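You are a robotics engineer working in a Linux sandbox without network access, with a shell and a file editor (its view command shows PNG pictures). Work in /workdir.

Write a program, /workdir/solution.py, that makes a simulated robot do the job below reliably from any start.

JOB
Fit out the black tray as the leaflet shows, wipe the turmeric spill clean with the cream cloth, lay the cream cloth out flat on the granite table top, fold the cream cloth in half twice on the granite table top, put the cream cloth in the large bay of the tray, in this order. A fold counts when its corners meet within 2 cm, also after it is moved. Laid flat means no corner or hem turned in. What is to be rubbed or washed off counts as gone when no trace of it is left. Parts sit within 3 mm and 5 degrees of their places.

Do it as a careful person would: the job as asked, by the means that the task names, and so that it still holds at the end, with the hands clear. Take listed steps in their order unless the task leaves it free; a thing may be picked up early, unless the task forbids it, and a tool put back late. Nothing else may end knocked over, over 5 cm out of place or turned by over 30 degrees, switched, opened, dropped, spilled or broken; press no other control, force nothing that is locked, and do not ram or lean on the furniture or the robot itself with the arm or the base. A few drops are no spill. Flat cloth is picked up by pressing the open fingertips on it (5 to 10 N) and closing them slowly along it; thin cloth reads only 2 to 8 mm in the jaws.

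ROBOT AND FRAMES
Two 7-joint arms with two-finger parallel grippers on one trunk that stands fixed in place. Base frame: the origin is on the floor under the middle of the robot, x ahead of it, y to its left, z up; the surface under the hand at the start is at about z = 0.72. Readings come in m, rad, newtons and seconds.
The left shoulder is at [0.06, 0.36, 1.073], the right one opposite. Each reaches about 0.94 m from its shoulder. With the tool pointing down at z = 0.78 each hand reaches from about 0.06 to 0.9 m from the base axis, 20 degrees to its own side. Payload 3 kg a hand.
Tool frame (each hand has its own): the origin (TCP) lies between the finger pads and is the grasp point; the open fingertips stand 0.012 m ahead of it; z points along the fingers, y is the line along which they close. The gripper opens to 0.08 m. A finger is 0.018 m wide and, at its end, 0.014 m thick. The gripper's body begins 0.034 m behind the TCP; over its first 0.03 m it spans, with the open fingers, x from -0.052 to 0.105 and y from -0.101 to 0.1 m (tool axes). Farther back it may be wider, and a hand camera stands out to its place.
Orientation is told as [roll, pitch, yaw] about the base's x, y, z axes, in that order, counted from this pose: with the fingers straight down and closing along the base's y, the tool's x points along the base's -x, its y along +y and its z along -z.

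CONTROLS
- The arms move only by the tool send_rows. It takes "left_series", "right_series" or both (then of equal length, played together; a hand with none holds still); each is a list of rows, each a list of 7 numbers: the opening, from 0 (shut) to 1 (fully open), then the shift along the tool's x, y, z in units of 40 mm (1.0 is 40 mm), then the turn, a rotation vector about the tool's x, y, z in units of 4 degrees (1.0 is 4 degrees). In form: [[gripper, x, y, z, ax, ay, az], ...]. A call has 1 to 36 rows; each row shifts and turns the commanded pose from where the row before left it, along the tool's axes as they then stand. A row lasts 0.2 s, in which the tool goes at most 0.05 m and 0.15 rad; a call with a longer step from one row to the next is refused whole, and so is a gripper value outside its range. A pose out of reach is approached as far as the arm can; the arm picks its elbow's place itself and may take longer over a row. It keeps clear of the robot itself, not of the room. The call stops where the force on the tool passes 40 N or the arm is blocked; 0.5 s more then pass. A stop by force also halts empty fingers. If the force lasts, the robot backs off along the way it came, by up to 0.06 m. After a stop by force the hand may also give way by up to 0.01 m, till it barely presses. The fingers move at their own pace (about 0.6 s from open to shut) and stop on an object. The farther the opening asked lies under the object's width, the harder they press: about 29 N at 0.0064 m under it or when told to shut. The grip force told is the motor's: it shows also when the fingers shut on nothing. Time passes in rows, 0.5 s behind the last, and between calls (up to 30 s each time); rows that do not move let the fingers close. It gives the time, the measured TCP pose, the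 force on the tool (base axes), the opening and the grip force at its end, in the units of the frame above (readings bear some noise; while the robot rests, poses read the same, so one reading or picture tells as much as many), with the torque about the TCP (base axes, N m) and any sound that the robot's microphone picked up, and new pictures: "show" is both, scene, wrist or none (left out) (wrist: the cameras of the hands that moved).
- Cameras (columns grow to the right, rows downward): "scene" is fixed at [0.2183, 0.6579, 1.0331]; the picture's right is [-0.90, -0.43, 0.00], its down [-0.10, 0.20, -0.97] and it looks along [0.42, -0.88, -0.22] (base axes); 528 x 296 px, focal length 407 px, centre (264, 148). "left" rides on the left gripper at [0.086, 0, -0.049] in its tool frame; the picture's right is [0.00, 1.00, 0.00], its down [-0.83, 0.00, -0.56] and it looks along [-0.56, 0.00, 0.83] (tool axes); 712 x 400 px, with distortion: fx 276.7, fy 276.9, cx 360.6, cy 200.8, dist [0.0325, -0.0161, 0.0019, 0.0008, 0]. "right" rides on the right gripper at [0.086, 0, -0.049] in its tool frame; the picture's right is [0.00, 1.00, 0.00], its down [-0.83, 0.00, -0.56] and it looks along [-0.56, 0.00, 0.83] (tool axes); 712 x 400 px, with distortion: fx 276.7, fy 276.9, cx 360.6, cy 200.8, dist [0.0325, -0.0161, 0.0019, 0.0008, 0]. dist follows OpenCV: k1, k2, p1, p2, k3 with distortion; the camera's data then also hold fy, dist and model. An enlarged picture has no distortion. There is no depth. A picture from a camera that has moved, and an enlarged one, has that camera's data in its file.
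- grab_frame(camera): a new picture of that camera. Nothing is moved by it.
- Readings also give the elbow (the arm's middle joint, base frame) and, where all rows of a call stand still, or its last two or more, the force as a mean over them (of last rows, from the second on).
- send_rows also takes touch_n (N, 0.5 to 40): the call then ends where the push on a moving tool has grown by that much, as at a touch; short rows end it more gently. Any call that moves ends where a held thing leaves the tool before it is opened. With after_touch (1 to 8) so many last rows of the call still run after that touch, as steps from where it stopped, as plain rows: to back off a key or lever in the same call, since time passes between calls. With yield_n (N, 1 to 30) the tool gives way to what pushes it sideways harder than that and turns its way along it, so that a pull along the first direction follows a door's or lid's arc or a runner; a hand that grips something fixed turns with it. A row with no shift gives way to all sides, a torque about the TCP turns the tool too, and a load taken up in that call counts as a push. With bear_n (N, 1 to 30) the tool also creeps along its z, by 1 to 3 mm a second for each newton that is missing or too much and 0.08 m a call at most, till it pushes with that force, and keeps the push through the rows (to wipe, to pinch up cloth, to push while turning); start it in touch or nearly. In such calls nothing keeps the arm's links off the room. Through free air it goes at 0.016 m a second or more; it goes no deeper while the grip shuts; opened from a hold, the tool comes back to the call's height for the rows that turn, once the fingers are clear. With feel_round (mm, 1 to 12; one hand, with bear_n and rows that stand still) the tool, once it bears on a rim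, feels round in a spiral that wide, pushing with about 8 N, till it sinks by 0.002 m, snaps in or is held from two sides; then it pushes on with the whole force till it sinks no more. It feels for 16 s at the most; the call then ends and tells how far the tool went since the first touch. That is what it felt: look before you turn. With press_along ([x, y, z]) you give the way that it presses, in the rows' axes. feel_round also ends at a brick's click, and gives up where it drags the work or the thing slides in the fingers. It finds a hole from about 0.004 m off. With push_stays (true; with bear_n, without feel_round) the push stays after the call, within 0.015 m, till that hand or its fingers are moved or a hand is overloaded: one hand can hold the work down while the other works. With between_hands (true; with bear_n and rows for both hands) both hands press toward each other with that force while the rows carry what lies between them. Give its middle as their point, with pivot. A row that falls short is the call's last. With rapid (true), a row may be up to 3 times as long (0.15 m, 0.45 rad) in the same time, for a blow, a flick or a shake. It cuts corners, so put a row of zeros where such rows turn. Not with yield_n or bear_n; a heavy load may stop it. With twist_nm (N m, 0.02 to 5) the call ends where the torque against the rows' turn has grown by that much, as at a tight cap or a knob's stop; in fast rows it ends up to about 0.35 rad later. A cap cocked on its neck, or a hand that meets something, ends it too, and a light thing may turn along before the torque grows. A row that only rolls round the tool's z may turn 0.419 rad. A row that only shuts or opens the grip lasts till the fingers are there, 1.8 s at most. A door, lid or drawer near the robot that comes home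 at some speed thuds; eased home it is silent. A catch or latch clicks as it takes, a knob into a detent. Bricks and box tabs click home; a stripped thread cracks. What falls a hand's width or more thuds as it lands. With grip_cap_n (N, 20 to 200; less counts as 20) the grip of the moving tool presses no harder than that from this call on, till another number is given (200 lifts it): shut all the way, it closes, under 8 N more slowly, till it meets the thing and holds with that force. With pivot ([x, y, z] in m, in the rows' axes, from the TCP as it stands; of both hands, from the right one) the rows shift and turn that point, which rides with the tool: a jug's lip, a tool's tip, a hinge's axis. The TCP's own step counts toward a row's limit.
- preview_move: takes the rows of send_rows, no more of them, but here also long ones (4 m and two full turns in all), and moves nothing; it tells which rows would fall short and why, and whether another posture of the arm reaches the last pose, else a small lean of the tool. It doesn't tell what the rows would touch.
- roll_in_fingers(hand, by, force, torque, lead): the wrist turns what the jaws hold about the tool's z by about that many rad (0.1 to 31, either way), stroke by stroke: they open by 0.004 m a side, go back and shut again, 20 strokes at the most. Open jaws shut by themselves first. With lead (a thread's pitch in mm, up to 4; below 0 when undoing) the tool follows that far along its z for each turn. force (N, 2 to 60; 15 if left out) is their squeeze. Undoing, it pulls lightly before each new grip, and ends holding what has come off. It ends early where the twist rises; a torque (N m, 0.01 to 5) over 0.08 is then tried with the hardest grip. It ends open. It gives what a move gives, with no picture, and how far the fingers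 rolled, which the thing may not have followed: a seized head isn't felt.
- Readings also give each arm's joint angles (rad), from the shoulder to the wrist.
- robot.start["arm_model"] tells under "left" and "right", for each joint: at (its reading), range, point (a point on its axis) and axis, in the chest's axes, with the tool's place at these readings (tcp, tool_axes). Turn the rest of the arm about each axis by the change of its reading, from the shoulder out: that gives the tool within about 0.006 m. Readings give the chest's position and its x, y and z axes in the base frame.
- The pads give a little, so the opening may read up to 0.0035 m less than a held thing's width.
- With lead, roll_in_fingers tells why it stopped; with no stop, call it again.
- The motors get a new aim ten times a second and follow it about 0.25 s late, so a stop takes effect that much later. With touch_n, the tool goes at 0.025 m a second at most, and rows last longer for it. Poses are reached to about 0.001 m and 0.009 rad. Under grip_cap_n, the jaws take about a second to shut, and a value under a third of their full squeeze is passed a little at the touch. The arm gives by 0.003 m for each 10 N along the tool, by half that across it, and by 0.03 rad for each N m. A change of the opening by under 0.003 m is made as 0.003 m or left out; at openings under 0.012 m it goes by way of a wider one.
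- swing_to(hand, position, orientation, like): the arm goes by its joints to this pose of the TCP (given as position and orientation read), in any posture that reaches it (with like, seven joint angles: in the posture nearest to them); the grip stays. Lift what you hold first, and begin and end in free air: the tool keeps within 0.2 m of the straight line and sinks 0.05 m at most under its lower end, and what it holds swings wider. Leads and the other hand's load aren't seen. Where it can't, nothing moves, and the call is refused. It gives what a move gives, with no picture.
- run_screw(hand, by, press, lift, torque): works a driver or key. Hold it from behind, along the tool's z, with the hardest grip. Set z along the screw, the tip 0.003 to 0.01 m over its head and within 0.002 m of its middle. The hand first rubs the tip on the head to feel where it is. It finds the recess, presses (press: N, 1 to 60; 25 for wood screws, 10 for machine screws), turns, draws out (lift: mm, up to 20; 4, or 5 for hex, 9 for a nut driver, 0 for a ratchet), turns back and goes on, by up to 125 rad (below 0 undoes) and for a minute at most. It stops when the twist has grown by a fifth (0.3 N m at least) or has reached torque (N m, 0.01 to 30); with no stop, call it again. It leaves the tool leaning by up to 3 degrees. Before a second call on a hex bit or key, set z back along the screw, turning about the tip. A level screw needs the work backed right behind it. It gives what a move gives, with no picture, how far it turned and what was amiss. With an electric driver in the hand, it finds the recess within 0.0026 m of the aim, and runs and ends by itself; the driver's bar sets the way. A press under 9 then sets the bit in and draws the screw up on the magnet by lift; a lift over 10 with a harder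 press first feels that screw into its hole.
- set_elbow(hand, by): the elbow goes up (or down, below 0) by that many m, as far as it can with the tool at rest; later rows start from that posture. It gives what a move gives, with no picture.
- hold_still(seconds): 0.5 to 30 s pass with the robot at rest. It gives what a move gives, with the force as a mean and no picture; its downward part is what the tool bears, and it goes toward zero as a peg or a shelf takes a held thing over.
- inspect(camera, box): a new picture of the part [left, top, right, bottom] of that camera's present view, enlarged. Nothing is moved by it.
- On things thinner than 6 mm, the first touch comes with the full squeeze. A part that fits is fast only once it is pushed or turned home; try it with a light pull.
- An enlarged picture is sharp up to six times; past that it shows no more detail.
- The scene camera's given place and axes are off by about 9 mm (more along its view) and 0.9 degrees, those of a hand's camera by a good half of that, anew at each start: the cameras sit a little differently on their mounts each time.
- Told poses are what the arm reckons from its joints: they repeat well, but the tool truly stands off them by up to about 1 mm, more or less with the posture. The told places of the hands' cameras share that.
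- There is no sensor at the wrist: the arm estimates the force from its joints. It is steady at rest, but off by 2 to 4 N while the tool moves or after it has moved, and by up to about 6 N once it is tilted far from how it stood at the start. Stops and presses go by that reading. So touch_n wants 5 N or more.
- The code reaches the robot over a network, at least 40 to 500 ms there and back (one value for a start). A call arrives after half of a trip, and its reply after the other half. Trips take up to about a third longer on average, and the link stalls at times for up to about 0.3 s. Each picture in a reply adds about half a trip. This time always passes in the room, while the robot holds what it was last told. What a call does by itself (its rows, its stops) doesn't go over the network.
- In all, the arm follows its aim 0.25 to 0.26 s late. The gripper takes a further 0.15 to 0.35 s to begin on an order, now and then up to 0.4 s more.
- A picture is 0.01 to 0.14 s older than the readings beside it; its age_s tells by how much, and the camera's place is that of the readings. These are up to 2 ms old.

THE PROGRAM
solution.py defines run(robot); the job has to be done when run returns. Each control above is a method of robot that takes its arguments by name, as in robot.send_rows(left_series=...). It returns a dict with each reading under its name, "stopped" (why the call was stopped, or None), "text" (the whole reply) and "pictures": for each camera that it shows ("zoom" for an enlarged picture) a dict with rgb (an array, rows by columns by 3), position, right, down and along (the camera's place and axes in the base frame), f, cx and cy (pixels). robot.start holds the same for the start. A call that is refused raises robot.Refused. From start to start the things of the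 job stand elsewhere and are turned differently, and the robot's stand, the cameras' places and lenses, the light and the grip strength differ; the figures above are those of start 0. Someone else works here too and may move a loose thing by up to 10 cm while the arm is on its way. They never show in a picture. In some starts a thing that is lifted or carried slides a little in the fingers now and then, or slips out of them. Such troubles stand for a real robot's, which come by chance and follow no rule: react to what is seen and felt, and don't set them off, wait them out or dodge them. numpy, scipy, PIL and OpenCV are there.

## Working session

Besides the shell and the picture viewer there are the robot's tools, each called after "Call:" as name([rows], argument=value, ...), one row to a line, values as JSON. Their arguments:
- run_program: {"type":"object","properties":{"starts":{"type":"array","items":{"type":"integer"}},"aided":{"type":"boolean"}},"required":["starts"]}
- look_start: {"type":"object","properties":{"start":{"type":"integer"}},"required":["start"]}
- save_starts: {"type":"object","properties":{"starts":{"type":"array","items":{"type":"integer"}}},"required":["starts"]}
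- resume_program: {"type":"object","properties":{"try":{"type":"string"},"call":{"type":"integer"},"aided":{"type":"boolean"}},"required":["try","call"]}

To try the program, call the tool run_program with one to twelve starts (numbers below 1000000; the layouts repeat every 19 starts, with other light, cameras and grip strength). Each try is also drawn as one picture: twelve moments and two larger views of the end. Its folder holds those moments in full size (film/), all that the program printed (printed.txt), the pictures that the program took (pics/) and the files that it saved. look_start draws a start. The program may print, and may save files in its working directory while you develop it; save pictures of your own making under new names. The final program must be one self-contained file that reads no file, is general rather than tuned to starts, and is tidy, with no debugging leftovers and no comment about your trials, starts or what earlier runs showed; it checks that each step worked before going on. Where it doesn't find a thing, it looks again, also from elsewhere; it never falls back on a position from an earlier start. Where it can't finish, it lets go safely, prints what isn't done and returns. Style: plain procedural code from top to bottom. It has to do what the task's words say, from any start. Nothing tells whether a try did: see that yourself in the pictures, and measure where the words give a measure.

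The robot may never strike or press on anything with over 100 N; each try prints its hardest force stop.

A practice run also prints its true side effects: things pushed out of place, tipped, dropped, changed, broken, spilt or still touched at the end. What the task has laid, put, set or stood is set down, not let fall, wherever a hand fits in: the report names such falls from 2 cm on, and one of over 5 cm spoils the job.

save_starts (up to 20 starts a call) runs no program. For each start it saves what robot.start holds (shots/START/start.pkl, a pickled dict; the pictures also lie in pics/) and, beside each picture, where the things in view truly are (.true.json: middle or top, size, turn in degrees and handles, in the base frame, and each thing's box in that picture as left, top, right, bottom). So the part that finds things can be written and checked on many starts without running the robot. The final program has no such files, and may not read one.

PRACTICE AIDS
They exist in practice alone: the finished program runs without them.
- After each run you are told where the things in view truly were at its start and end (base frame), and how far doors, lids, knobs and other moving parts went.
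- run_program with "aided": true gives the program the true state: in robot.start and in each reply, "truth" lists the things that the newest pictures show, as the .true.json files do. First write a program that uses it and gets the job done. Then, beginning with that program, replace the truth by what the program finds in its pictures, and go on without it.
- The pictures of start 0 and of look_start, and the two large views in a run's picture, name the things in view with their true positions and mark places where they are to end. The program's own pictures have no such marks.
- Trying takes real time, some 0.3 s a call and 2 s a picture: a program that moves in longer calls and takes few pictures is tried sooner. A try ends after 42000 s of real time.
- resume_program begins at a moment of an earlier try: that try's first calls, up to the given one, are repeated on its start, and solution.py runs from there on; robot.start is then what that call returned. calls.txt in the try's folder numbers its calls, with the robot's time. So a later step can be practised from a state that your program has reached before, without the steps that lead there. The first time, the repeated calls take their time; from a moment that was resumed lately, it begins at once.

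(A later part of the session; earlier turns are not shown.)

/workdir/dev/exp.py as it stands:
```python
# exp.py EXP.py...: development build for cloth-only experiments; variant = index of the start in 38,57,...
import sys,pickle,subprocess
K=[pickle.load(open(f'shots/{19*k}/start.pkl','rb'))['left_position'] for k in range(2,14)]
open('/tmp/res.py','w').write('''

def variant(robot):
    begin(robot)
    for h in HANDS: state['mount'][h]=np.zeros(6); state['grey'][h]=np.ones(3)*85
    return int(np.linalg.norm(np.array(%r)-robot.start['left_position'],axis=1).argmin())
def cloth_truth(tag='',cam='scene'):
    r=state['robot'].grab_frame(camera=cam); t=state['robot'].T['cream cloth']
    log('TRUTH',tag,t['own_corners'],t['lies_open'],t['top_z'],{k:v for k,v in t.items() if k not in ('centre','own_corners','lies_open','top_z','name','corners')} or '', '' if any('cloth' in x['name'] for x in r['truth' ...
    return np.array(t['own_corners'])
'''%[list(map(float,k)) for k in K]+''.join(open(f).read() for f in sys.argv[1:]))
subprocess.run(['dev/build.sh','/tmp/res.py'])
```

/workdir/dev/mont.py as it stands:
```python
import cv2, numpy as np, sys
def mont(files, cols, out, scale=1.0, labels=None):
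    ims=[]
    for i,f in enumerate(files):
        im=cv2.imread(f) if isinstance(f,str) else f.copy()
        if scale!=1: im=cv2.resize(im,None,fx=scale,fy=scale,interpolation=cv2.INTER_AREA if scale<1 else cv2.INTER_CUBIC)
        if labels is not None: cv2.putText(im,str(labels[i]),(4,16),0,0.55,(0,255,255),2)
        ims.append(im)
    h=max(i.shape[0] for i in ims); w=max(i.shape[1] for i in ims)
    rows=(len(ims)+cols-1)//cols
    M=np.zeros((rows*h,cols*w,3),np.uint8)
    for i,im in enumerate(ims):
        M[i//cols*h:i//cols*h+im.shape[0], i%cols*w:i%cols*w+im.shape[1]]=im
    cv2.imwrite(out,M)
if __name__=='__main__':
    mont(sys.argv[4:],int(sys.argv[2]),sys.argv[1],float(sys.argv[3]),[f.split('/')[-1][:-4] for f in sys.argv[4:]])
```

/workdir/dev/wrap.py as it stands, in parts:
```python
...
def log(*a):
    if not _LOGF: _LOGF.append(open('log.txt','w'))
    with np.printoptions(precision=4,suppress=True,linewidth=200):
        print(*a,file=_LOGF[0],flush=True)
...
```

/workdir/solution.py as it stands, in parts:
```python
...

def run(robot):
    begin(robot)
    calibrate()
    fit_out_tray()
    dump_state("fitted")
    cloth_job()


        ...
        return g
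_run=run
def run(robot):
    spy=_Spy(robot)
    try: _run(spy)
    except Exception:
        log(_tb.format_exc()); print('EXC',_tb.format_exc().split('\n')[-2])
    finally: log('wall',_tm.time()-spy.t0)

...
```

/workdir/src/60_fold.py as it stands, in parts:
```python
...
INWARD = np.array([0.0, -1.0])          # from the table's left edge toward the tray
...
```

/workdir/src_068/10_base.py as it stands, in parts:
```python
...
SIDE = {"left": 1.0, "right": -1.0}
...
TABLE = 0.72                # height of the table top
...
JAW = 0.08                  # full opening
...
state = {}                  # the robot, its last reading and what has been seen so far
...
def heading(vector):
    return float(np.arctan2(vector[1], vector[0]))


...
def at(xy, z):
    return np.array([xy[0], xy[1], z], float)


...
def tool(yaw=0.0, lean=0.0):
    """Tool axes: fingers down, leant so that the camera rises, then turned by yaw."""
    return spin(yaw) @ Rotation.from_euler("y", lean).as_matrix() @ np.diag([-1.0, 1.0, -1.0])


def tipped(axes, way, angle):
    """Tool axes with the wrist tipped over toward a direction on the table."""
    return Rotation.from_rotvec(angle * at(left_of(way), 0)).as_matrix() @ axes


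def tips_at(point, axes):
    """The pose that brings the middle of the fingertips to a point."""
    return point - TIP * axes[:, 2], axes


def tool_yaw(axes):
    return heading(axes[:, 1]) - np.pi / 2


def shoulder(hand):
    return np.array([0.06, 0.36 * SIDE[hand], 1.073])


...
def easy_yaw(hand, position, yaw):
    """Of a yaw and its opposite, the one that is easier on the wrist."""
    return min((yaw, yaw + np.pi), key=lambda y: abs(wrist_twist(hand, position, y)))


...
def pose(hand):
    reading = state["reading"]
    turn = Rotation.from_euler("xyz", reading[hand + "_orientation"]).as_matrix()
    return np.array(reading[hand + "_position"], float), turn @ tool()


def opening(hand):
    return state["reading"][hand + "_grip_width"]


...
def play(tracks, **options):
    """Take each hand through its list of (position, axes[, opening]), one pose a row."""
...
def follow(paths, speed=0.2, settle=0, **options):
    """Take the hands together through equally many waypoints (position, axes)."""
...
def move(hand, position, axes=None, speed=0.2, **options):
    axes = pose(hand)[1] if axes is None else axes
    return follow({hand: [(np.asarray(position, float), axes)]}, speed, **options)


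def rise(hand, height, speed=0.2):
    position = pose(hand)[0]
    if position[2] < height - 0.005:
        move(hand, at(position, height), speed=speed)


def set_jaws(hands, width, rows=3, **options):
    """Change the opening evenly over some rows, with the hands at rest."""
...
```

```bash
cd /workdir; nproc; for r in 056_start209 057_start209 058_start209 059_start209 060_start209 072_start1 073_start1; do echo "=== $r"; python3 - <<EOF
s=open('runs/$r/solution.py').read()
i=s.rfind('def run(robot):', 0, s.find('_run=run'))
j=s.find('import ',i)
print(s[i:j][:1300])
EOF
grep TRUTH runs/$r/log.txt | cut -c1-140 | tail -5; done
```

```text
2
=== 056_start209
def run(robot):
    variant(robot); c=cloth_truth('ready')[:,:2]
    stow(np.array([0.6025+DX,c[1,1]-0.168]),**K)


# ---- development wrapper ----

TRUTH down [[0.675, -0.15, 0.723], [0.67, -0.153, 0.721], [0.672, -0.153, 0.727], [0.67, -0.156, 0.724]] 0.27 0.744  
TRUTH held [[0.679, -0.142, 0.723], [0.674, -0.145, 0.721], [0.676, -0.148, 0.728], [0.674, -0.149, 0.725]] 0.24 0.749  
TRUTH rim [[0.662, -0.256, 0.727], [0.658, -0.259, 0.721], [0.66, -0.289, 0.728], [0.654, -0.287, 0.726]] 0.25 0.78  
TRUTH in [[0.656, -0.381, 0.763], [0.652, -0.381, 0.757], [0.661, -0.399, 0.731], [0.649, -0.396, 0.733]] 0.26 0.763  
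TRUTH stowed [[0.656, -0.381, 0.763], [0.652, -0.381, 0.757], [0.661, -0.398, 0.731], [0.649, -0.396, 0.733]] 0.26 0.763  
=== 057_start209
def run(robot):
    variant(robot); c=cloth_truth('ready')[:,:2]
    stow2(np.array([0.604,c[1,1]-0.084]),**K)


# ---- development wrapper ----

TRUTH ready [[0.675, -0.15, 0.723], [0.67, -0.153, 0.721], [0.672, -0.152, 0.727], [0.67, -0.156, 0.724]] 0.27 0.742  
TRUTH held [[0.676, -0.152, 0.724], [0.672, -0.156, 0.721], [0.671, -0.177, 0.728], [0.672, -0.169, 0.727]] 0.21 0.76  
TRUTH rim [[0.661, -0.431, 0.727], [0.618, -0.383, 0.748], [0.668, -0.456, 0.763], [0.663, -0.449, 0.749]] 0.15 0.83  
TRUTH in [[0.642, -0.406, 0.725], [0.62, -0.384, 0.745], [0.662, -0.436, 0.771], [0.661, -0.423, 0.734]] 0.18 0.771  
TRUTH stowed [[0.636, -0.401, 0.725], [0.618, -0.384, 0.743], [0.662, -0.394, 0.737], [0.654, -0.384, 0.728]] 0.21 0.767  
=== 058_start209
def run(robot):
    variant(robot); c=cloth_truth('ready')[:,:2]
    stow2(np.array([0.604,c[1,1]-0.084]),**K)


# ---- development wrapper ----

TRUTH ready [[0.675, -0.15, 0.723], [0.67, -0.153, 0.721], [0.672, -0.152, 0.727], [0.67, -0.156, 0.724]] 0.27 0.742  
TRUTH held [[0.67, -0.156, 0.726], [0.667, -0.155, 0.721], [0.666, -0.174, 0.732], [0.662, -0.168, 0.728]] 0.21 0.764  
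TRUTH rim [[0.624, -0.418, 0.746], [0.65, -0.392, 0.725], [0.636, -0.421, 0.767], [0.616, -0.423, 0.758]] 0.19 0.838  
TRUTH in [[0.613, -0.412, 0.727], [0.651, -0.392, 0.725], [0.65, -0.428, 0.727], [0.615, -0.43, 0.726]] 0.22 0.766  
TRUTH stowed [[0.609, -0.41, 0.726], [0.651, -0.392, 0.725], [0.644, -0.418, 0.727], [0.612, -0.427, 0.727]] 0.25 0.757  
=== 059_start209
def run(robot):
    variant(robot); c=cloth_truth('ready')[:,:2]
    stow3(np.array([0.6025,c[1,1]-0.172]),**K)


# ---- development wrapper ----

TRUTH ready [[0.675, -0.15, 0.723], [0.67, -0.153, 0.721], [0.672, -0.152, 0.727], [0.67, -0.156, 0.724]] 0.27 0.742  
TRUTH held [[0.671, -0.144, 0.723], [0.666, -0.147, 0.721], [0.67, -0.159, 0.73], [0.665, -0.15, 0.724]] 0.25 0.766  
TRUTH rim [[0.655, -0.243, 0.725], [0.651, -0.246, 0.721], [0.645, -0.288, 0.728], [0.648, -0.25, 0.726]] 0.24 0.788  
TRUTH in [[0.648, -0.385, 0.727], [0.645, -0.389, 0.725], [0.639, -0.433, 0.731], [0.639, -0.391, 0.728]] 0.25 0.767  
TRUTH stowed [[0.649, -0.385, 0.727], [0.646, -0.39, 0.725], [0.638, -0.432, 0.731], [0.64, -0.392, 0.728]] 0.26 0.765  
=== 060_start209
def run(robot):
    variant(robot); c=cloth_truth('ready')[:,:2]
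    F_(np.array([0.6025,c[1,1]-0.172]),**K)


# ---- development wrapper ----

TRUTH down [[0.675, -0.15, 0.723], [0.67, -0.153, 0.721], [0.672, -0.152, 0.727], [0.67, -0.156, 0.724]] 0.27 0.742  
TRUTH held [[0.682, -0.13, 0.723], [0.677, -0.133, 0.721], [0.68, -0.143, 0.73], [0.676, -0.136, 0.724]] 0.24 0.754  
TRUTH rim [[0.666, -0.279, 0.723], [0.662, -0.282, 0.721], [0.674, -0.302, 0.728], [0.66, -0.287, 0.725]] 0.24 0.792  
TRUTH in [[0.662, -0.384, 0.735], [0.659, -0.384, 0.725], [0.675, -0.408, 0.729], [0.657, -0.392, 0.733]] 0.24 0.764  
TRUTH stowed [[0.662, -0.384, 0.735], [0.659, -0.384, 0.725], [0.675, -0.407, 0.73], [0.657, -0.392, 0.733]] 0.26 0.755  
=== 072_start1
def run(robot):
    
=== 073_start1
def run(robot):
    
```

```bash
cd /workdir && cat dev/build.sh dev/resume.py dev/wrap.py dev/k.py; ls dev
```

```text
#!/bin/bash
# build.sh [extra files]: development build
cd /workdir; cat src/*.py "$@" dev/wrap.py > solution.py; python3 -m py_compile solution.py; date
# resume.py STATE.pkl 'code' : development build that starts from a dumped state
import sys,pickle,base64,subprocess
b=base64.b64encode(open(sys.argv[1],'rb').read()).decode()
open('/tmp/res.py','w').write('''

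def run(robot):
    import base64,pickle
    begin(robot); state.update(pickle.loads(base64.b64decode("%s")))
    if 'time' not in robot.start: state['reading']=robot.hold_still(seconds=0.5)
    for h in HANDS: state['grip'][h]=0.0 if state['reading'][h+'_finger_force']>5 else opening(h)
'''%b+''.join('    '+l+'\n' for l in sys.argv[2].split('\n')))
subprocess.run(['dev/build.sh','/tmp/res.py'])


# ---- development wrapper ----
import pickle as _pk, time as _tm, traceback as _tb
_LOGF=[]; CAP=720
def log(*a):
    if not _LOGF: _LOGF.append(open('log.txt','w'))
    with np.printoptions(precision=4,suppress=True,linewidth=200):
        print(*a,file=_LOGF[0],flush=True)
class _Spy:
    def __init__(s,robot):
        s._r=robot; s.start=robot.start; s.Refused=robot.Refused; s._f=open('calls.pkl','wb'); s.n=0; s.T={}; s.t0=_tm.time()
        s._keep('start',{},robot.start)
    def _keep(s,name,kw,r):
        d={k:v for k,v in r.items() if k!='pictures'}
        d['pictures']={c:{k:v for k,v in p.items() if k!='rgb'} for c,p in (r.get('pictures') or {}).items()}
        _pk.dump((name,kw,d),s._f); s._f.flush()
        for x in r.get('truth') or []: s.T[x['name']]=x
        if 'time' in r and name!='start':
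            hs=[h for h in ('left','right') if h+'_series' in kw or kw.get('hand')==h]
            log('  #%d'%s.n,r['time'],name[:5],{k:v for k,v in kw.items() if 'series' not in k and k not in('position','orientation','like')} or '',*['%s %s %s F%s w%s'%(h[0].upper(),r[h+'_position'],r[h+'_orientation'],r[h+'_contact_force'],r[h+'_grip_width']) for h in hs],r['stopped'] or '',*[l for l in r['text'].split('\n') if not l.startswith(('time','left_','right_','chest','stopped')) and 'joints allow' not in l])
        elif name!='start': log('  #%d'%s.n,name,kw.get('camera',''),*[(x['own_corners'],x['lies_open']) for x in r.get('truth') or [] if 'cloth' in x['name']],*['SPILL' for x in r.get('truth') or [] if 'spill' in x['name']])
    def __getattr__(s,name):
        f=getattr(s._r,name)
        def g(**kw):
            if state['reading'].get('time',0)-s.start.get('time',0)>CAP: raise SystemError('time cap')
            r=f(**kw); s.n+=1; s._keep(name,kw,r); return r
        return g
_run=run
def run(robot):
    spy=_Spy(robot)
    try: _run(spy)
    except Exception:
        log(_tb.format_exc()); print('EXC',_tb.format_exc().split('\n')[-2])
    finally: log('wall',_tm.time()-spy.t0)

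def dump_state(tag=''):
    t=state['robot'].T.get('cream cloth')
    log('STAGE',tag,state['robot'].n,state['reading'].get('time'))
    if t: log('TRUTH',tag,t['own_corners'],t['lies_open'],t['top_z'])
    _pk.dump({k:v for k,v in state.items() if k not in ('robot','reading')},open('state_%s.pkl'%tag,'wb'))
def peek(tag):
    if state['robot'].T:
        state['robot'].grab_frame(camera='left'); t=state['robot'].T['cream cloth']; log('TRUTH',tag,t['own_corners'],t['lies_open'],t['top_z'])
# k.py RUNGLOB : corner offsets at each stage
import sys,re,glob,itertools,numpy as np
def cs(l): return np.array(eval(l[l.index('[['):l.index(']]')+2]))*1000
def gap(c): return round(max(np.linalg.norm(a-b) for a,b in itertools.combinations(c,2)))
def f(v): return ','.join('%d'%round(x) for x in v)
def rel(c,s=1):
    d=c-c[1]; d[:,:2]*=s; d[:,2]=c[:,2]-c[:,2].min(); return ' '.join(f(d[i]) for i in range(4))+' =%d'%gap(c)
for d in sorted(glob.glob('runs/'+sys.argv[1]+'*')):
    o=[d.split('start')[1]]; n=0
    for l in open(d+'/log.txt'):
        l=l.replace('np.float64','')
        if l.startswith('sheet'): n+=1
        if l.startswith('TRUTH flat'): o.append('flat(%d) %s'%(n,l.split()[-2]))
        if l.startswith('TRUTH fold1'):
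            c=cs(l); o.append('f1 '+f(c[0]-c[1])+' '+f(c[3]-c[2]))
        if l.startswith('drawn'): o.append('dr %.0f'%(1000*float(l.split()[1])))
        if l.startswith('TRUTH fold2'): o.append('f2 '+rel(cs(l)))
        if l.startswith('swung'): o.append('sw %.0f'%(1000*float(l.split()[1])))
        if l.startswith('TRUTH stowed'): o.append('end '+rel(cs(l),-1))
        if 'Error' in l: o.append(l.strip()[:60])
    print(' | '.join(o))
all.py
build.sh
cal.py
cal004.pkl
e1.py
e2.py
e3.py
ed.py
ends.py
exp.py
f.py
g.sh
gaps.py
geo.py
h.py
k.py
l.sh
last.py
lib0.py
load.py
mont.py
pics.py
r.sh
resume.py
s.sh
some.py
sub.py
sv.py
t.py
t.sh
t2.py
tab.py
tail.py
tr.py
undef.py
v.sh
v11.sh
wrap.py
x1.py
x10.py
x11.py
x12.py
x2.py
x3.py
x4.py
x5.py
x6.py
x7.py
x8.py
x9.py
xl.py
xl2.py
y1.py
y10.py
y11.py
y12.py
y13.py
y14.py
y15.py
y16.py
y17.py
y18.py
y19.py
y2.py
y3.py
y4.py
y5.py
y6.py
y7.py
y8.py
y9.py
z1.py
```

```bash
cd /workdir && for r in 055_start209 056_start209 060_start209 065_start209 070_start1 073_start1; do echo "== $r"; wc -l runs/$r/calls.txt; head -3 runs/$r/log.txt | cut -c1-200; done; grep -n -E '^ *(20[0-9]|21[0-2])\b' runs/068_start1/calls.txt | cut -c1-120; grep -E 'STAGE|TRUTH' runs/068_start1/log.txt | cut -c1-160; grep -E 'STAGE' runs/074_start38[1-4]/log.txt
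```

```text
== 055_start209
121 runs/055_start209/calls.txt
  #1 grab_frame scene
TRUTH start [[0.468, 0.195, 0.723], [0.473, 0.197, 0.721], [0.472, 0.197, 0.728], [0.474, 0.2, 0.724]] 0.27 0.748  
  #2 139.0 send_  R [0.6588, -0.2876, 0.7902] [-0.005, 0.005, -0.002] F[0.2, 0.4, -0.5] w0.04 
== 056_start209
122 runs/056_start209/calls.txt
  #1 grab_frame scene
TRUTH ready [[0.675, -0.15, 0.723], [0.67, -0.153, 0.721], [0.672, -0.152, 0.727], [0.67, -0.156, 0.724]] 0.27 0.742  
  #2 182.4 send_  R [0.6019, -0.3057, 0.7898] [0.004, 0.005, 0.003] F[-0.2, -1.5, 0.3] w0.04 
== 060_start209
124 runs/060_start209/calls.txt
  #1 grab_frame scene
TRUTH ready [[0.675, -0.15, 0.723], [0.67, -0.153, 0.721], [0.672, -0.152, 0.727], [0.67, -0.156, 0.724]] 0.27 0.742  
  #2 182.4 send_  R [0.6018, -0.3075, 0.7901] [0.073, 0.009, 0.0] F[0.0, -1.3, 0.2] w0.0571 
== 065_start209
120 runs/065_start209/calls.txt
  #1 grab_frame scene
TRUTH start [[0.468, 0.195, 0.723], [0.473, 0.197, 0.721], [0.472, 0.197, 0.728], [0.474, 0.2, 0.724]] 0.27 0.748  
  #2 138.9 send_  R [0.6587, -0.2881, 0.7905] [-0.003, 0.002, -0.002] F[0.0, 0.6, -0.2] w0.04 
== 070_start1
235 runs/070_start1/calls.txt
  #1 435.8 send_  L [0.4125, 0.4838, 0.9364] [0.002, -0.743, -0.758] F[1.3, -1.6, -3.2] w0.004 
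  #2 grab_frame scene ([[0.38, 0.513, 0.786], [0.398, 0.511, 0.787], [0.365, 0.505, 0.777], [0.383, 0.511, 0.774]], 0.07) SPILL
  #3 grab_frame left ([[0.38, 0.513, 0.786], [0.399, 0.512, 0.787], [0.365, 0.506, 0.777], [0.383, 0.511, 0.774]], 0.07) SPILL
== 073_start1
230 runs/073_start1/calls.txt
  #1 435.7 send_  L [0.4121, 0.4839, 0.9361] [0.007, -0.747, -0.761] F[0.9, -2.0, -2.8] w0.004 
  #2 440.2 send_  L [0.5024, 0.0012, 0.9399] [0.002, -0.752, -1.566] F[1.8, -1.2, -2.7] w0.004 R [0.4807, -0.1137, 0.9804] [0.002, -0.34, 1.569] F[0.6, 1.0, 1.4] w0.0799 
  #3 grab_frame scene ([[0.498, 0.043, 0.789], [0.511, 0.029, 0.79], [0.483, 0.049, 0.781], [0.499, 0.039, 0.776]], 0.07)
200:200 416.8 s send_rows
201:201 419.7 s send_rows
202:202 419.9 s grab_frame
203:203 423.3 s send_rows
204:204 423.4 s grab_frame
205:205 425.5 s send_rows
206:206 427.2 s send_rows
207:207 429.9 s send_rows
208:208 435.8 s send_rows
209:209 440.2 s send_rows
210:210 442.1 s send_rows
211:211 451.4 s send_rows
212:212 453.5 s send_rows
STAGE fitted 71 127.4
TRUTH fitted [[0.607, 0.264, 0.725], [0.416, 0.141, 0.724], [0.528, 0.255, 0.722], [0.79, 0.32, 0.721]] 0.57 0.749
STAGE wiped 94 192.8
TRUTH wiped [[0.551, 0.224, 0.722], [0.43, 0.021, 0.724], [0.489, 0.17, 0.722], [0.719, 0.319, 0.721]] 0.57 0.746
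STAGE flat 155 330.2
TRUTH flat [[0.722, -0.106, 0.724], [0.461, -0.107, 0.721], [0.442, 0.25, 0.721], [0.723, 0.25, 0.721]] 1.0 0.731
TRUTH rel1 [[0.457, -0.095, 0.733], [0.466, -0.101, 0.721], [0.457, 0.259, 0.721], [0.474, 0.259, 0.739]] 0.52 0.739
STAGE fold1 169 358.6
TRUTH fold1 [[0.455, -0.095, 0.731], [0.466, -0.101, 0.721], [0.457, 0.259, 0.721], [0.467, 0.258, 0.734]] 0.53 0.737
STAGE fold2 189 398.6
TRUTH fold2 [[0.454, 0.26, 0.722], [0.466, 0.257, 0.721], [0.46, 0.241, 0.722], [0.461, 0.242, 0.721]] 0.27 0.75
STAGE stowed 219 471.4
TRUTH stowed [[0.675, -0.365, 0.726], [0.673, -0.375, 0.725], [0.698, -0.342, 0.725], [0.662, -0.348, 0.725]] 0.27 0.777
runs/074_start381/log.txt:STAGE fitted 76 151.8
runs/074_start381/log.txt:STAGE wiped 100 223.1
runs/074_start381/log.txt:STAGE flat 148 345.4
runs/074_start381/log.txt:STAGE fold1 162 383.6
runs/074_start381/log.txt:STAGE fold2 186 432.5
runs/074_start381/log.txt:STAGE stowed 218 509.9
runs/074_start382/log.txt:STAGE fitted 149 265.8
runs/074_start382/log.txt:STAGE wiped 165 316.9
runs/074_start382/log.txt:STAGE flat 218 423.3
runs/074_start382/log.txt:STAGE fold1 232 454.3
runs/074_start382/log.txt:STAGE fold2 256 498.1
runs/074_start382/log.txt:STAGE stowed 288 566.5
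runs/074_start383/log.txt:STAGE fitted 66 149.3
runs/074_start383/log.txt:STAGE wiped 92 228.9
runs/074_start383/log.txt:STAGE flat 145 359.3
runs/074_start383/log.txt:STAGE fold1 159 391.5
runs/074_start383/log.txt:STAGE fold2 191 461.9
runs/074_start383/log.txt:STAGE stowed 223 543.0
runs/074_start384/log.txt:STAGE fitted 65 134.6
runs/074_start384/log.txt:STAGE wiped 89 208.2
runs/074_start384/log.txt:STAGE flat 136 329.9
runs/074_start384/log.txt:STAGE fold1 150 369.3
runs/074_start384/log.txt:STAGE fold2 174 421.1
runs/074_start384/log.txt:STAGE stowed 206 502.6
```

```bash
cd /workdir && cat src/30_parts.py
```

```text
# ---------------------------------------------------------------- looking round

def rest_pose(hand):
    return np.array([0.38, 0.44 * SIDE[hand], TABLE + 0.27]), tool()


def park(*hands):
    away = [hand for hand in hands if np.linalg.norm(pose(hand)[0] - rest_pose(hand)[0]) > 0.02]
    for hand in away:
        rise(hand, TRAVEL)
    if away:
        follow({hand: [rest_pose(hand)] for hand in away})


def travel(goals):
    """Lift the hands off the cloth, take some of them to new poses and park the other."""
    low = {hand: [(at(pose(hand)[0], HOVER), pose(hand)[1])]
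           for hand in HANDS if pose(hand)[0][2] < HOVER - 0.01}
    if low:
        follow(low, speed=0.12)
    goals = {hand: goals.get(hand, rest_pose(hand)) for hand in HANDS}
    return follow({hand: [goal] for hand, goal in goals.items()}, speed=0.24, settle=1)


def look_from(hand, position, axes):
    """Bring a hand's camera somewhere, keeping high on the way, and take a picture."""
    rise(hand, min(position[2], TRAVEL))
    move(hand, position, axes, settle=1)
    return look(hand)


def survey():
    """Views over the whole table, taken one by one for as long as more are asked for."""
    for hand, x, y, lean in (("right", 0.46, -0.2, -0.15), ("left", 0.46, 0.2, -0.15),
                             ("right", 0.5, -0.05, 0.4), ("right", 0.6, -0.35, 0.2),
                             ("left", 0.55, 0.3, 0.4)):
        park(OTHER[hand])
        yield look_from(hand, (x, y, TABLE + 0.32), tool(0, lean))


def calibrate():
    """Learn how each hand camera sits from views of the granite, and find the leaflet."""
    stations = (((0.60, 0.20, 0.28), 0.0, 0.45), ((0.58, 0.36, 0.18), 1.5, 0.0),
                ((0.42, 0.19, 0.18), 2.7, 0.0), ((0.36, 0.36, 0.18), 0.5, 0.0),
                ((0.46, 0.20, 0.32), 0.0, -0.15))
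    pictures = {hand: [] for hand in HANDS}
    for (x, y, height), inward, lean in stations:
        follow({hand: [(np.array([x, y * SIDE[hand], TABLE + height]),
                        tool(-inward * SIDE[hand], lean))] for hand in HANDS},
               settle=2, show="wrist")
        for hand in HANDS:
            pictures[hand].insert(0, state["reading"]["pictures"][hand])
    views = []
    for hand in HANDS:
        state["mount"][hand], state["grey"][hand] = fit_mount(pictures[hand], (0.5, 0.22 * SIDE[hand]))
        log("mount", state["mount"][hand], state["grey"][hand])
        views.append(hand_view(hand, pictures[hand][0]))
    more = survey()
    while (leaflet := find_leaflet(views)) is None:
        views.append(next(more, None))
        if views[-1] is None:
            raise RuntimeError("the leaflet was not found")
    state["leaflet"] = leaflet
    log("leaflet", leaflet[0])
    for view in views:
        note_things(view)
    note_cloth(views)


def note_things(view):
    """Remember where a view shows the parts that are still loose, and an unknown tray."""
    state["tray"] = state["tray"] or find_tray(view)
    for name in set(PARTS) - state["seated"]:
        seat = state["tray"] and seat_of(name)
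        frame = seat and find_part(view, name, seat[0][2])
        if frame is None or np.linalg.norm(frame[0] - seat[0]) > 0.03:
            frame = find_part(view, name)
        state["parts"][name] = frame or state["parts"].get(name)


def locate_tray(lookout=(0.135, 0.005, 0.12), lean=0.0):
    """Measure the tray from a place above it, after a search if it is not there; gives the view."""
    views = survey()
    park("left")
    while True:
        tray = state["tray"]
        if tray is not None:
            over = placed(tray, lookout)
            yaw = easy_yaw("right", over, heading(tray[1][:, 0]))
            view = look_from("right", over, tool(yaw, lean))
            rim = fit_rim(view, tray)
            if rim is not None:
                frames = [frame for frame in (refine_tray(view, rim), tray, rim) if frame]
                state["tray"] = next(frame for frame in frames if
                                     abs(placed(frame, PINS) - placed(rim, PINS)).max() < 0.002)
                return view
            state["tray"] = None
        view = next(views, None)
        if view is None:
            raise RuntimeError("the tray was not found")
        note_things(view)


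def locate_part(name):
    """Where a part was last seen; it is searched for if that is not known."""
    views = survey()
    while state["parts"].get(name) is None:
        view = next(views, None)
        if view is None:
            raise RuntimeError(f"the {name} was not found standing upright")
        note_things(view)
    return state["parts"][name]


# ---------------------------------------------------------------- fitting out the tray

RELAY_AREA = make_grid((0.5, 0.0), (0.22, 0.25), 0.004)


def hand_outline(width):
    """Points on the outside of a hand with its jaws so far apart, in tool axes."""
    fingers = [(x, side * (width / 2 + y), z) for x in (-0.009, 0, 0.009) for side in (1, -1)
               for y, z in ((0, TIP), (0.014, TIP), (0.016, -0.01), (0.027, -0.028))]
    body = [(x, y, -0.035) for x in (-0.03, 0.03) for y in np.linspace(-0.101, 0.101, 9)]
    camera = [(0.105, y, -0.035) for y in (-0.025, 0.025)]
    return np.array(fingers + body + camera)


def plan_grasp(name, frame):
    """The plainest grasp that is in reach and clear of the part's neighbours."""
    size, depth = PARTS[name]["size"], PARTS[name]["depth"]
    top = placed(frame, size[2] * UP)
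    yaws = heading(frame[1][:, 0]) + np.arange(0, 2 * np.pi, np.pi / (12 if name == "tub" else 1))
    options = []
    for lean, roll in ((0, 0), (0.25, 0), (-0.25, 0), (0.5, 0), (-0.5, 0),
                       (0, 0.15), (0, -0.15), (0, 0.3), (0, -0.3)):
        for hand in HANDS:
            for yaw in yaws:
                axes = tool(yaw, lean) @ Rotation.from_euler("x", roll).as_matrix()
                direct = hand == "right" and lean == roll == 0
                sunk = depth if direct else min(0.014 + 0.02 * abs(roll), size[2] - 0.045 * abs(roll))
                position = top + (TIP - sunk) * UP
                if not all(reachable(hand, position + lift * UP, axes) for lift in (0, 0.07)):
                    continue
                for width in (size[1] + 0.018, size[1] + 0.008):
                    points = placed((position, axes), hand_outline(width))
                    gap = min([leaflet_gap(points).min()]
                              + [box_gap(other, PARTS[n]["size"], points).min()
                                 for n, other in state["parts"].items() if n != name and other])
                    cost = (2 * (not direct) + 2 * abs(lean) + 8 * abs(roll) - 10 * width
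                            + 0.2 * abs(wrist_twist(hand, position, yaw))
                            + 2000 * max(0, 0.004 - gap))
                    options.append({"cost": cost, "hand": hand, "position": position, "axes": axes,
                                    "width": width, "direct": direct, "roll": roll, "gap": gap})
    best = min(options, key=lambda option: option["cost"], default=None)
    if best is None or best["gap"] < -0.008:
        raise RuntimeError(f"the {name} lies where no hand can take it")
    return best


def pick_part(name):
    """Take hold of a part. Gives the grasp, or None where the part was not as expected."""
    frame, bare = locate_part(name), None
    for _ in range(4):
        grasp = plan_grasp(name, frame)
        hand = grasp["hand"]
        if bare is None and not grasp["direct"]:
            bare = map_bare_granite()
        log("grasp", name, {k: v for k, v in grasp.items() if k != "axes"}, tool_yaw(grasp["axes"]))
        park(OTHER[hand])
        state["grip"][hand] = JAW
        over = grasp["position"] + 0.06 * UP
        if np.linalg.norm(pose(hand)[0] - over) > 0.05:
            rise(hand, TRAVEL)
            move(hand, at(over, TRAVEL), grasp["axes"])
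        view = look_from(hand, over, grasp["axes"])
        state["parts"][name] = None
        note_things(view)
        before, frame = frame, state["parts"][name]
        if frame is None:
            return None
        turn = 0 if name == "tub" else wrap(heading(frame[1][:, 0]) - heading(before[1][:, 0]), np.pi)
        if np.linalg.norm(frame[0] - before[0]) < 0.012 and abs(turn) < 0.15:
            break
    else:
        return None
    position, axes = grasp["position"] + frame[0] - before[0], spin(turn) @ grasp["axes"]
    state["grip"][hand] = grasp["width"]
    move(hand, position + 0.028 * UP, axes, settle=1)
    move(hand, position, axes, speed=0.03, touch_n=10)
    landed = pose(hand)[0][2] < position[2] + 0.004
    if landed:
        set_jaws([hand], 0.0, rows=1, grip_cap_n=25)
        state["reading"] = state["robot"].hold_still(seconds=0.5)
    state["parts"][name] = None
    if not (landed and holds_part(hand, name)):
        let_go(hand)
        return None
    position, axes = pose(hand)
    upright = axes.T @ spin(tool_yaw(axes))
    upright = Rotation.from_euler("x", grasp["roll"]).as_matrix() @ upright
    top = within((position, axes), placed(frame, PARTS[name]["size"][2] * UP)) * [1, 0, 1]
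    return {**grasp, "bare": bare, "held": (top - upright[:, 2] * PARTS[name]["size"][2], upright)}


def holds_part(hand, name):
    return -0.014 < opening(hand) - PARTS[name]["size"][1] < 0.005


def let_go(hand, width=JAW):
    set_jaws([hand], width, rows=1)
    move(hand, pose(hand)[0] + 0.03 * UP, speed=0.06)


def measure_hold(hand, name, held, view):
    """How a part sits in the fingers now, as a frame in tool axes; None if it is not there."""
    hand_frame = pose(hand)
    frame = placed(hand_frame, held[0]), hand_frame[1] @ held[1]
    near = silhouette(view, placed(frame, standing_box(PARTS[name]["size"])))
    patches = [patch for patch in part_patches(view, name) if near[patch].mean() > 0.5]
    if not patches or not holds_part(hand, name):
        return None
    freedom = (0.006, 0.001, 0.004, 0.005, 0.08, 1e-4 if name == "tub" else 0.01)
    for _ in range(2):
        frame, error, cut = fit_outline(view, np.any(patches, axis=0), name, frame, freedom)
    now = within(hand_frame, frame[0]), hand_frame[1].T @ frame[1]
    log("hold", name, held[0], now[0], Rotation.from_matrix(held[1].T @ now[1]).as_rotvec(), error, cut)
    return now if error < 0.0015 else held


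def hand_pose_for(frame, held):
    """The pose of the hand that brings a held part to a frame."""
    axes = frame[1] @ held[1].T
    return frame[0] - axes @ held[0], axes


def carry(hand, name, held, goal):
    """Carry a part low over the table and round the leaflet, to just above a frame."""
    position, axes = pose(hand)
    start = placed((position, axes), held[0])
    lane = min(start[0], goal[0][0], state["leaflet"][0][0] - 0.11)
    route = np.array([start, (lane, start[1], 0), (lane, goal[0][1], 0), goal[0]])
    height = TABLE + 0.044
    tub = state["parts"].get("tub")
    if name != "tub":
        way = np.concatenate([np.linspace(a, b, 20) for a, b in zip(route, route[1:])])
        if tub is None or np.linalg.norm((way - tub[0])[:, :2], axis=1).min() < 0.095:
            height = TABLE + 0.06
    turns = [axes @ held[1]] * 2 + [goal[1]] * 2
    poses = [hand_pose_for((at(point, height), turn), held) for point, turn in zip(route, turns)]
    move(hand, *poses[0], speed=0.08)
    return holds_part(hand, name) and follow({hand: poses[1:]}, speed=0.15, settle=1)


def lower_part(hand, held, goal, clearance):
    """Lower a held part onto a frame till it touches; gives the height at which it stands."""
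    position, axes = hand_pose_for(goal, held)
    for _ in range(2):
        move(hand, position + clearance * UP, axes, speed=0.08, settle=2)
    move(hand, position - 0.002 * UP, axes, speed=0.01, touch_n=7)
    return pose(hand)[0][2] - position[2]


def free_spot(bare):
    """A frame on bare granite where both hands reach well."""
    points = np.dstack([grid_points(RELAY_AREA), np.full(RELAY_AREA["shape"], TABLE)])
    for name, frame in state["parts"].items():
        if frame is not None:
            bare = bare & (box_gap(frame, PARTS[name]["size"], points) > 0.005)
    space = ndimage.distance_transform_edt(np.pad(bare, 1))[1:-1, 1:-1] * RELAY_AREA["step"]
    cost = np.linalg.norm(points[..., :2] - (0.55, 0.0), axis=2) + 10 * np.maximum(0, 0.085 - space)
    return frame_on_table(points.reshape(-1, 3)[cost.argmin()], 0.0)


def map_bare_granite():
    park("left")
    rgb, seen = top_view(look_from("right", (0.36, 0.0, TABLE + 0.32), tool(0, 0.1)), RELAY_AREA)
    _, saturation, value = hsv_of(rgb)
    return seen & ~morph((saturation > 0.1) | (value < 0.6), cv2.MORPH_OPEN, 1)


def seat_of(name):
    return placed(state["tray"], PARTS[name]["seat"]), state["tray"][1] @ spin(np.pi / 2)


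def part_is_seated(name, view):
    seat = seat_of(name)
    frame = find_part(view, name, seat[0][2])
    if frame is None:
        return False
    turn = 0 if name == "tub" else wrap(heading(frame[1][:, 0]) - heading(seat[1][:, 0]), np.pi)
    log("seated", name, frame[0] - seat[0], np.degrees(turn))
    return np.linalg.norm(frame[0] - seat[0]) < PARTS[name]["play"] and abs(turn) < np.radians(3.5)


def seat_part(name, held):
    """Bring the part in the right hand to its seat and let go of it there."""
    for last in (False, True):
        seat = seat_of(name)
        if abs(wrist_twist("right", seat[0], heading(seat[1][:, 0]))) > np.pi / 2:
            seat = seat[0], seat[1] @ spin(np.pi)
        carry("right", name, held, seat)
        view = look("right")
        held = measure_hold("right", name, held, view)
        if held is None:
            let_go("right")
            return False
        if last or tray_in_place(view):
            break
        locate_tray()
    standing = lower_part("right", held, seat, 0.006 if name == "scourer" else 0.016)
    log("standing", standing)
    if standing > 0.004 and name != "scourer":
        standing -= pose("right")[0][2]
        play({"right": [pose("right")] * 4}, bear_n=15, feel_round=4)
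        standing += pose("right")[0][2]
    let_go("right", PARTS[name]["size"][1] + (0.003 if name == "rack" else 0.008))
    state["grip"]["right"] = JAW
    view = look_from("right", placed(seat, (PARTS[name]["size"][2] + 0.07) * UP),
                     tool(tool_yaw(pose("right")[1])))
    return standing < 0.005 and (tray_in_place(view) and part_is_seated(name, view)
                                 or part_is_seated(name, locate_tray()))


def relay_part(name, grasp):
    """Set a part down where the right hand can take it squarely."""
    hand, spot = grasp["hand"], free_spot(grasp["bare"])
    if carry(hand, name, grasp["held"], spot):
        lower_part(hand, grasp["held"], spot, 0.012)
        state["parts"][name] = spot
    let_go(hand)


def fit_out_tray():
    locate_tray()
    for name in PARTS:
        for _ in range(8):
            grasp = pick_part(name)
            if grasp is None:
                continue
            if not grasp["direct"]:
                relay_part(name, grasp)
            elif seat_part(name, grasp["held"]):
                state["seated"].add(name)
                state["parts"][name] = seat_of(name)
                break
        else:
            raise RuntimeError(f"the {name} would not sit in its place")
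```

```bash
cd /workdir && cat > dev/xl3.py <<'EOF'
def down(h,p,A,z,w=0.0):
    state['grip'][h]=w; rise(h,0.79); move(h,at(p,0.79),A); move(h,at(p,z),speed=0.08,settle=1)
def slide(h,p,q,turn,w=0.06,F=8):
    y0=heading(p-shoulder(h)[:2])-SIDE[h]*np.pi/4-turn/2
    down(h,p,tool(y0),0.738,w); play({h:[pose(h)]*5},bear_n=F); z=pose(h)[0][2]
    follow({h:[(at(p+s*(q-p),z),tool(y0+s*turn)) for s in (0.5,1)]},speed=0.12,bear_n=F); rise(h,0.8)
def scoop(q,d,W,out=0.006,tilt=0.06,anchor=1.0,F=8,h='right'):
    "q: point on the hem, d: way into the stack"
    A=tipped(tool(easy_yaw(h,q,heading(d)-np.pi/2)),-d,tilt); p=q+(W/2-out)*d
    down(h,p,A,0.741,W); play({h:[pose(h)]*6},bear_n=F,grip_cap_n=200); cloth_truth('down',h); n=int(W/0.006)
    for _ in range(3):
        w=opening(h); P=pose(h)[0]
        if play({h:[(P+anchor*at(d,0)*(w/2-0.004)*np.clip((i-0.5)/n,0,1),A,w*max(0,1-i/n)) for i in range(1,n+3)]},bear_n=F): break
    log('WIDTH',opening(h)); cloth_truth('held',h); cloth_truth('held')
def drag_in(dx,LIFT=0.045,yend=-0.055,wopen=0.05,roll=0.3,zend=0.022,bay=np.array([0.6025,-0.485])):
    h='right'; p,A=pose(h); p=p[:2]; g=bay+[dx,yend]; B=tipped(tool(tool_yaw(A)),INWARD,roll)
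    follow({h:[tips_at(at(p+[0,0.005],TABLE+LIFT),B),tips_at(at(bay+[dx,0.06],TABLE+LIFT),B)]},0.08); cloth_truth('rim',h)
    follow({h:[tips_at(at(bay+[dx,0],TABLE+0.04),B),tips_at(at(g,TABLE+zend),B)]},0.06,settle=1); cloth_truth('in',h)
    set_jaws([h],wopen,rows=2); move(h,pose(h)[0]-0.05*B[:,2],speed=0.08); state['grip'][h]=JAW
    move(h,(0.57,-0.485,0.87),tool(0,0.3),settle=1); cloth_truth('stowed',h)
EOF
cat > /tmp/e.py <<'EOF'
def run(robot):
    variant(robot); c=cloth_truth('start')[:,:2]
    slide('right',np.array([0.604,-0.236]),np.array([0.6025,-0.225]),np.pi-0.001)
    c=cloth_truth('ready')[:,:2]
    scoop(np.array([c[:,0].mean()+0.05,c[:,1].min()]),np.array([0,1.0]),0.06)
    drag_in(-0.018)
EOF
python3 dev/exp.py dev/xl3.py /tmp/e.py; sed -n 104,109p runs/056_start209/calls.txt
```

```text
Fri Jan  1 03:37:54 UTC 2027
104 175.1 s send_rows
105 176.8 s send_rows
106 177.8 s send_rows
107 180.8 s send_rows
108 180.9 s grab_frame
109 182.4 s send_rows
```

Call:
resume_program(try="055_start209", call=107, aided=true)

```text
start 209: the program ran to its end; ended at 216 s after 22 calls; force stops 0; side effects: none; picture: runs/075_start209/film.png
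truly, at the start (base frame, m): yellow rack middle [0.742, -0.272, 0.734], turned -100.0 degrees; white soap tub middle [0.706, -0.069, 0.742], turned -57.0 degrees; green scourer middle [0.601, -0.287, 0.73], turned 88.0 degrees; cream cloth middle [0.582, 0.195, 0.725], its own corners [[0.594, 0.227, 0.725], [0.382, 0.143, 0.724], [0.515, 0.233, 0.722], [0.785, 0.244, 0.721]], 57% lying open; turmeric spill middle [0.59, -0.15, 0.72], turned -90.0 degrees; granite table top top [0.65, -0.15, 0.72], turned -90.0 degrees; large bay of the tray top [0.603, -0.485, 0.724], turned -90.0 degrees; black tray middle [0.645, -0.485, 0.733], turned -90.0 degrees
truly, at the end (base frame, m): yellow rack middle [0.742, -0.272, 0.734], turned -100.0 degrees; white soap tub middle [0.706, -0.069, 0.742], turned -57.0 degrees; green scourer middle [0.396, -0.287, 0.73], turned 90.0 degrees; cream cloth middle [0.601, -0.497, 0.732], its own corners [[0.536, -0.57, 0.726], [0.542, -0.568, 0.725], [0.544, -0.578, 0.726], [0.543, -0.577, 0.725]], 25% lying open; turmeric spill middle [0.59, -0.15, 0.72], turned -90.0 degrees; granite table top top [0.65, -0.15, 0.72], turned -90.0 degrees; large bay of the tray top [0.603, -0.485, 0.724], turned -90.0 degrees; black tray middle [0.645, -0.485, 0.733], turned -90.0 degrees
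```

```bash
cd /workdir; grep -v grab_frame runs/075_start209/log.txt | cut -c1-200; ls runs/075_start209/pics | grep png | tail -12; cat dev/tail.py
```

```text
TRUTH start [[0.675, -0.15, 0.723], [0.67, -0.153, 0.721], [0.672, -0.152, 0.727], [0.67, -0.156, 0.724]] 0.27 0.742  
  #2 183.0 send_  R [0.6035, -0.2364, 0.7896] [0.0, 0.007, -0.559] F[-0.4, -0.8, 1.0] w0.0599 
  #3 184.6 send_  R [0.6039, -0.2353, 0.7383] [0.0, 0.007, -0.555] F[0.3, -0.7, 0.2] w0.0599 
  #4 186.2 send_ {'bear_n': 8} R [0.6044, -0.2352, 0.7353] [0.002, 0.005, -0.555] F[-2.0, -1.1, 8.8] w0.0599 
  #5 191.6 send_ {'bear_n': 8} R [0.6036, -0.2244, 0.7352] [0.004, 0.007, 2.576] F[0.7, 0.5, 8.8] w0.0599 
  #6 192.7 send_  R [0.6019, -0.2254, 0.7963] [0.005, 0.007, 2.576] F[0.9, -0.4, -0.4] w0.0599 
TRUTH ready [[0.53, -0.306, 0.723], [0.534, -0.303, 0.721], [0.534, -0.304, 0.727], [0.535, -0.3, 0.724]] 0.27 0.741  
  #8 197.2 send_  R [0.584, -0.282, 0.7895] [0.065, 0.002, -0.003] F[1.7, -0.7, 0.5] w0.0599 
  #9 198.8 send_  R [0.5827, -0.2817, 0.7415] [0.065, 0.002, 0.0] F[0.6, -1.5, 0.0] w0.0599 
  #10 200.7 send_ {'bear_n': 8, 'grip_cap_n': 200} R [0.5829, -0.2819, 0.7344] [0.056, 0.0, -0.002] F[-0.8, -2.9, 7.7] w0.0602 
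TRUTH down [[0.53, -0.306, 0.723], [0.534, -0.303, 0.721], [0.534, -0.304, 0.727], [0.535, -0.3, 0.724]] 0.27 0.741  
  #12 203.8 send_ {'bear_n': 8} R [0.5833, -0.2557, 0.7345] [0.073, 0.0, 0.002] F[0.4, -2.7, 7.4] w0.009 
WIDTH 0.009
TRUTH held [[0.533, -0.263, 0.731], [0.538, -0.265, 0.723], [0.541, -0.262, 0.734], [0.54, -0.262, 0.732]] 0.22 0.751  
TRUTH held [[0.533, -0.263, 0.731], [0.538, -0.265, 0.723], [0.541, -0.262, 0.734], [0.54, -0.262, 0.732]] 0.22 0.751  
  #15 207.6 send_  R [0.5842, -0.4275, 0.7744] [0.295, 0.0, -0.002] F[-0.4, 0.2, -1.0] w0.0087 
TRUTH rim [[0.533, -0.432, 0.767], [0.538, -0.432, 0.758], [0.542, -0.435, 0.772], [0.541, -0.433, 0.769]] 0.22 0.789  
  #17 210.8 send_  R [0.5844, -0.5435, 0.7534] [0.302, 0.003, 0.009] F[1.2, -0.5, 0.4] w0.0087 
TRUTH in [[0.534, -0.549, 0.746], [0.538, -0.547, 0.737], [0.543, -0.551, 0.751], [0.542, -0.549, 0.749]] 0.23 0.768  
  #19 212.9 send_  R [0.585, -0.5443, 0.7533] [0.3, 0.003, 0.009] F[1.2, -0.7, 0.1] w0.0498 
  #20 214.3 send_  R [0.5845, -0.5583, 0.8003] [0.3, 0.003, 0.009] F[1.2, -0.1, -0.2] w0.0498 
  #21 216.0 send_  R [0.5704, -0.4854, 0.8716] [0.0, 0.3, 0.0] F[0.4, -0.4, -0.5] w0.0798 
TRUTH stowed [[0.536, -0.57, 0.726], [0.542, -0.568, 0.725], [0.544, -0.578, 0.726], [0.543, -0.577, 0.725]] 0.25 0.76  
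wall 328.3049075603485
135_scene.png
142_scene.png
146_right.png
149_right.png
150_scene.png
152_right.png
154_right.png
159_right.png
# tail.py RUNS n cols W [crop]: the last n hand pictures of resumed runs
import sys,glob,cv2,os; sys.path.insert(0,'dev')
from mont import mont
a=sys.argv; ims=[];L=[]
for r in a[1].split(','):
  fs=sorted(glob.glob(f'runs/{r}_*/pics/*_left*.png')+glob.glob(f'runs/{r}_*/pics/*_right*.png'),key=lambda f:int(os.path.basename(f).split('_')[0]))
  for f in fs[-int(a[2]):]:
    im=cv2.imread(f)[::-1,::-1]
    x0,y0,x1,y1=map(int,a[5:9]) if len(a)>5 else (150,0,560,300); im=im[y0:y1,x0:x1]
    W=int(a[4]); ims.append(cv2.resize(im,(W,W*im.shape[0]//im.shape[1]),interpolation=cv2.INTER_AREA)); L.append(r+' '+os.path.basename(f)[:5])
mont(ims,int(a[3]),'view/a.png',1,L)
```

```bash
cd /workdir && python3 dev/tail.py 075 5 3 520 100 0 612 400
```

```text
(no output)
```

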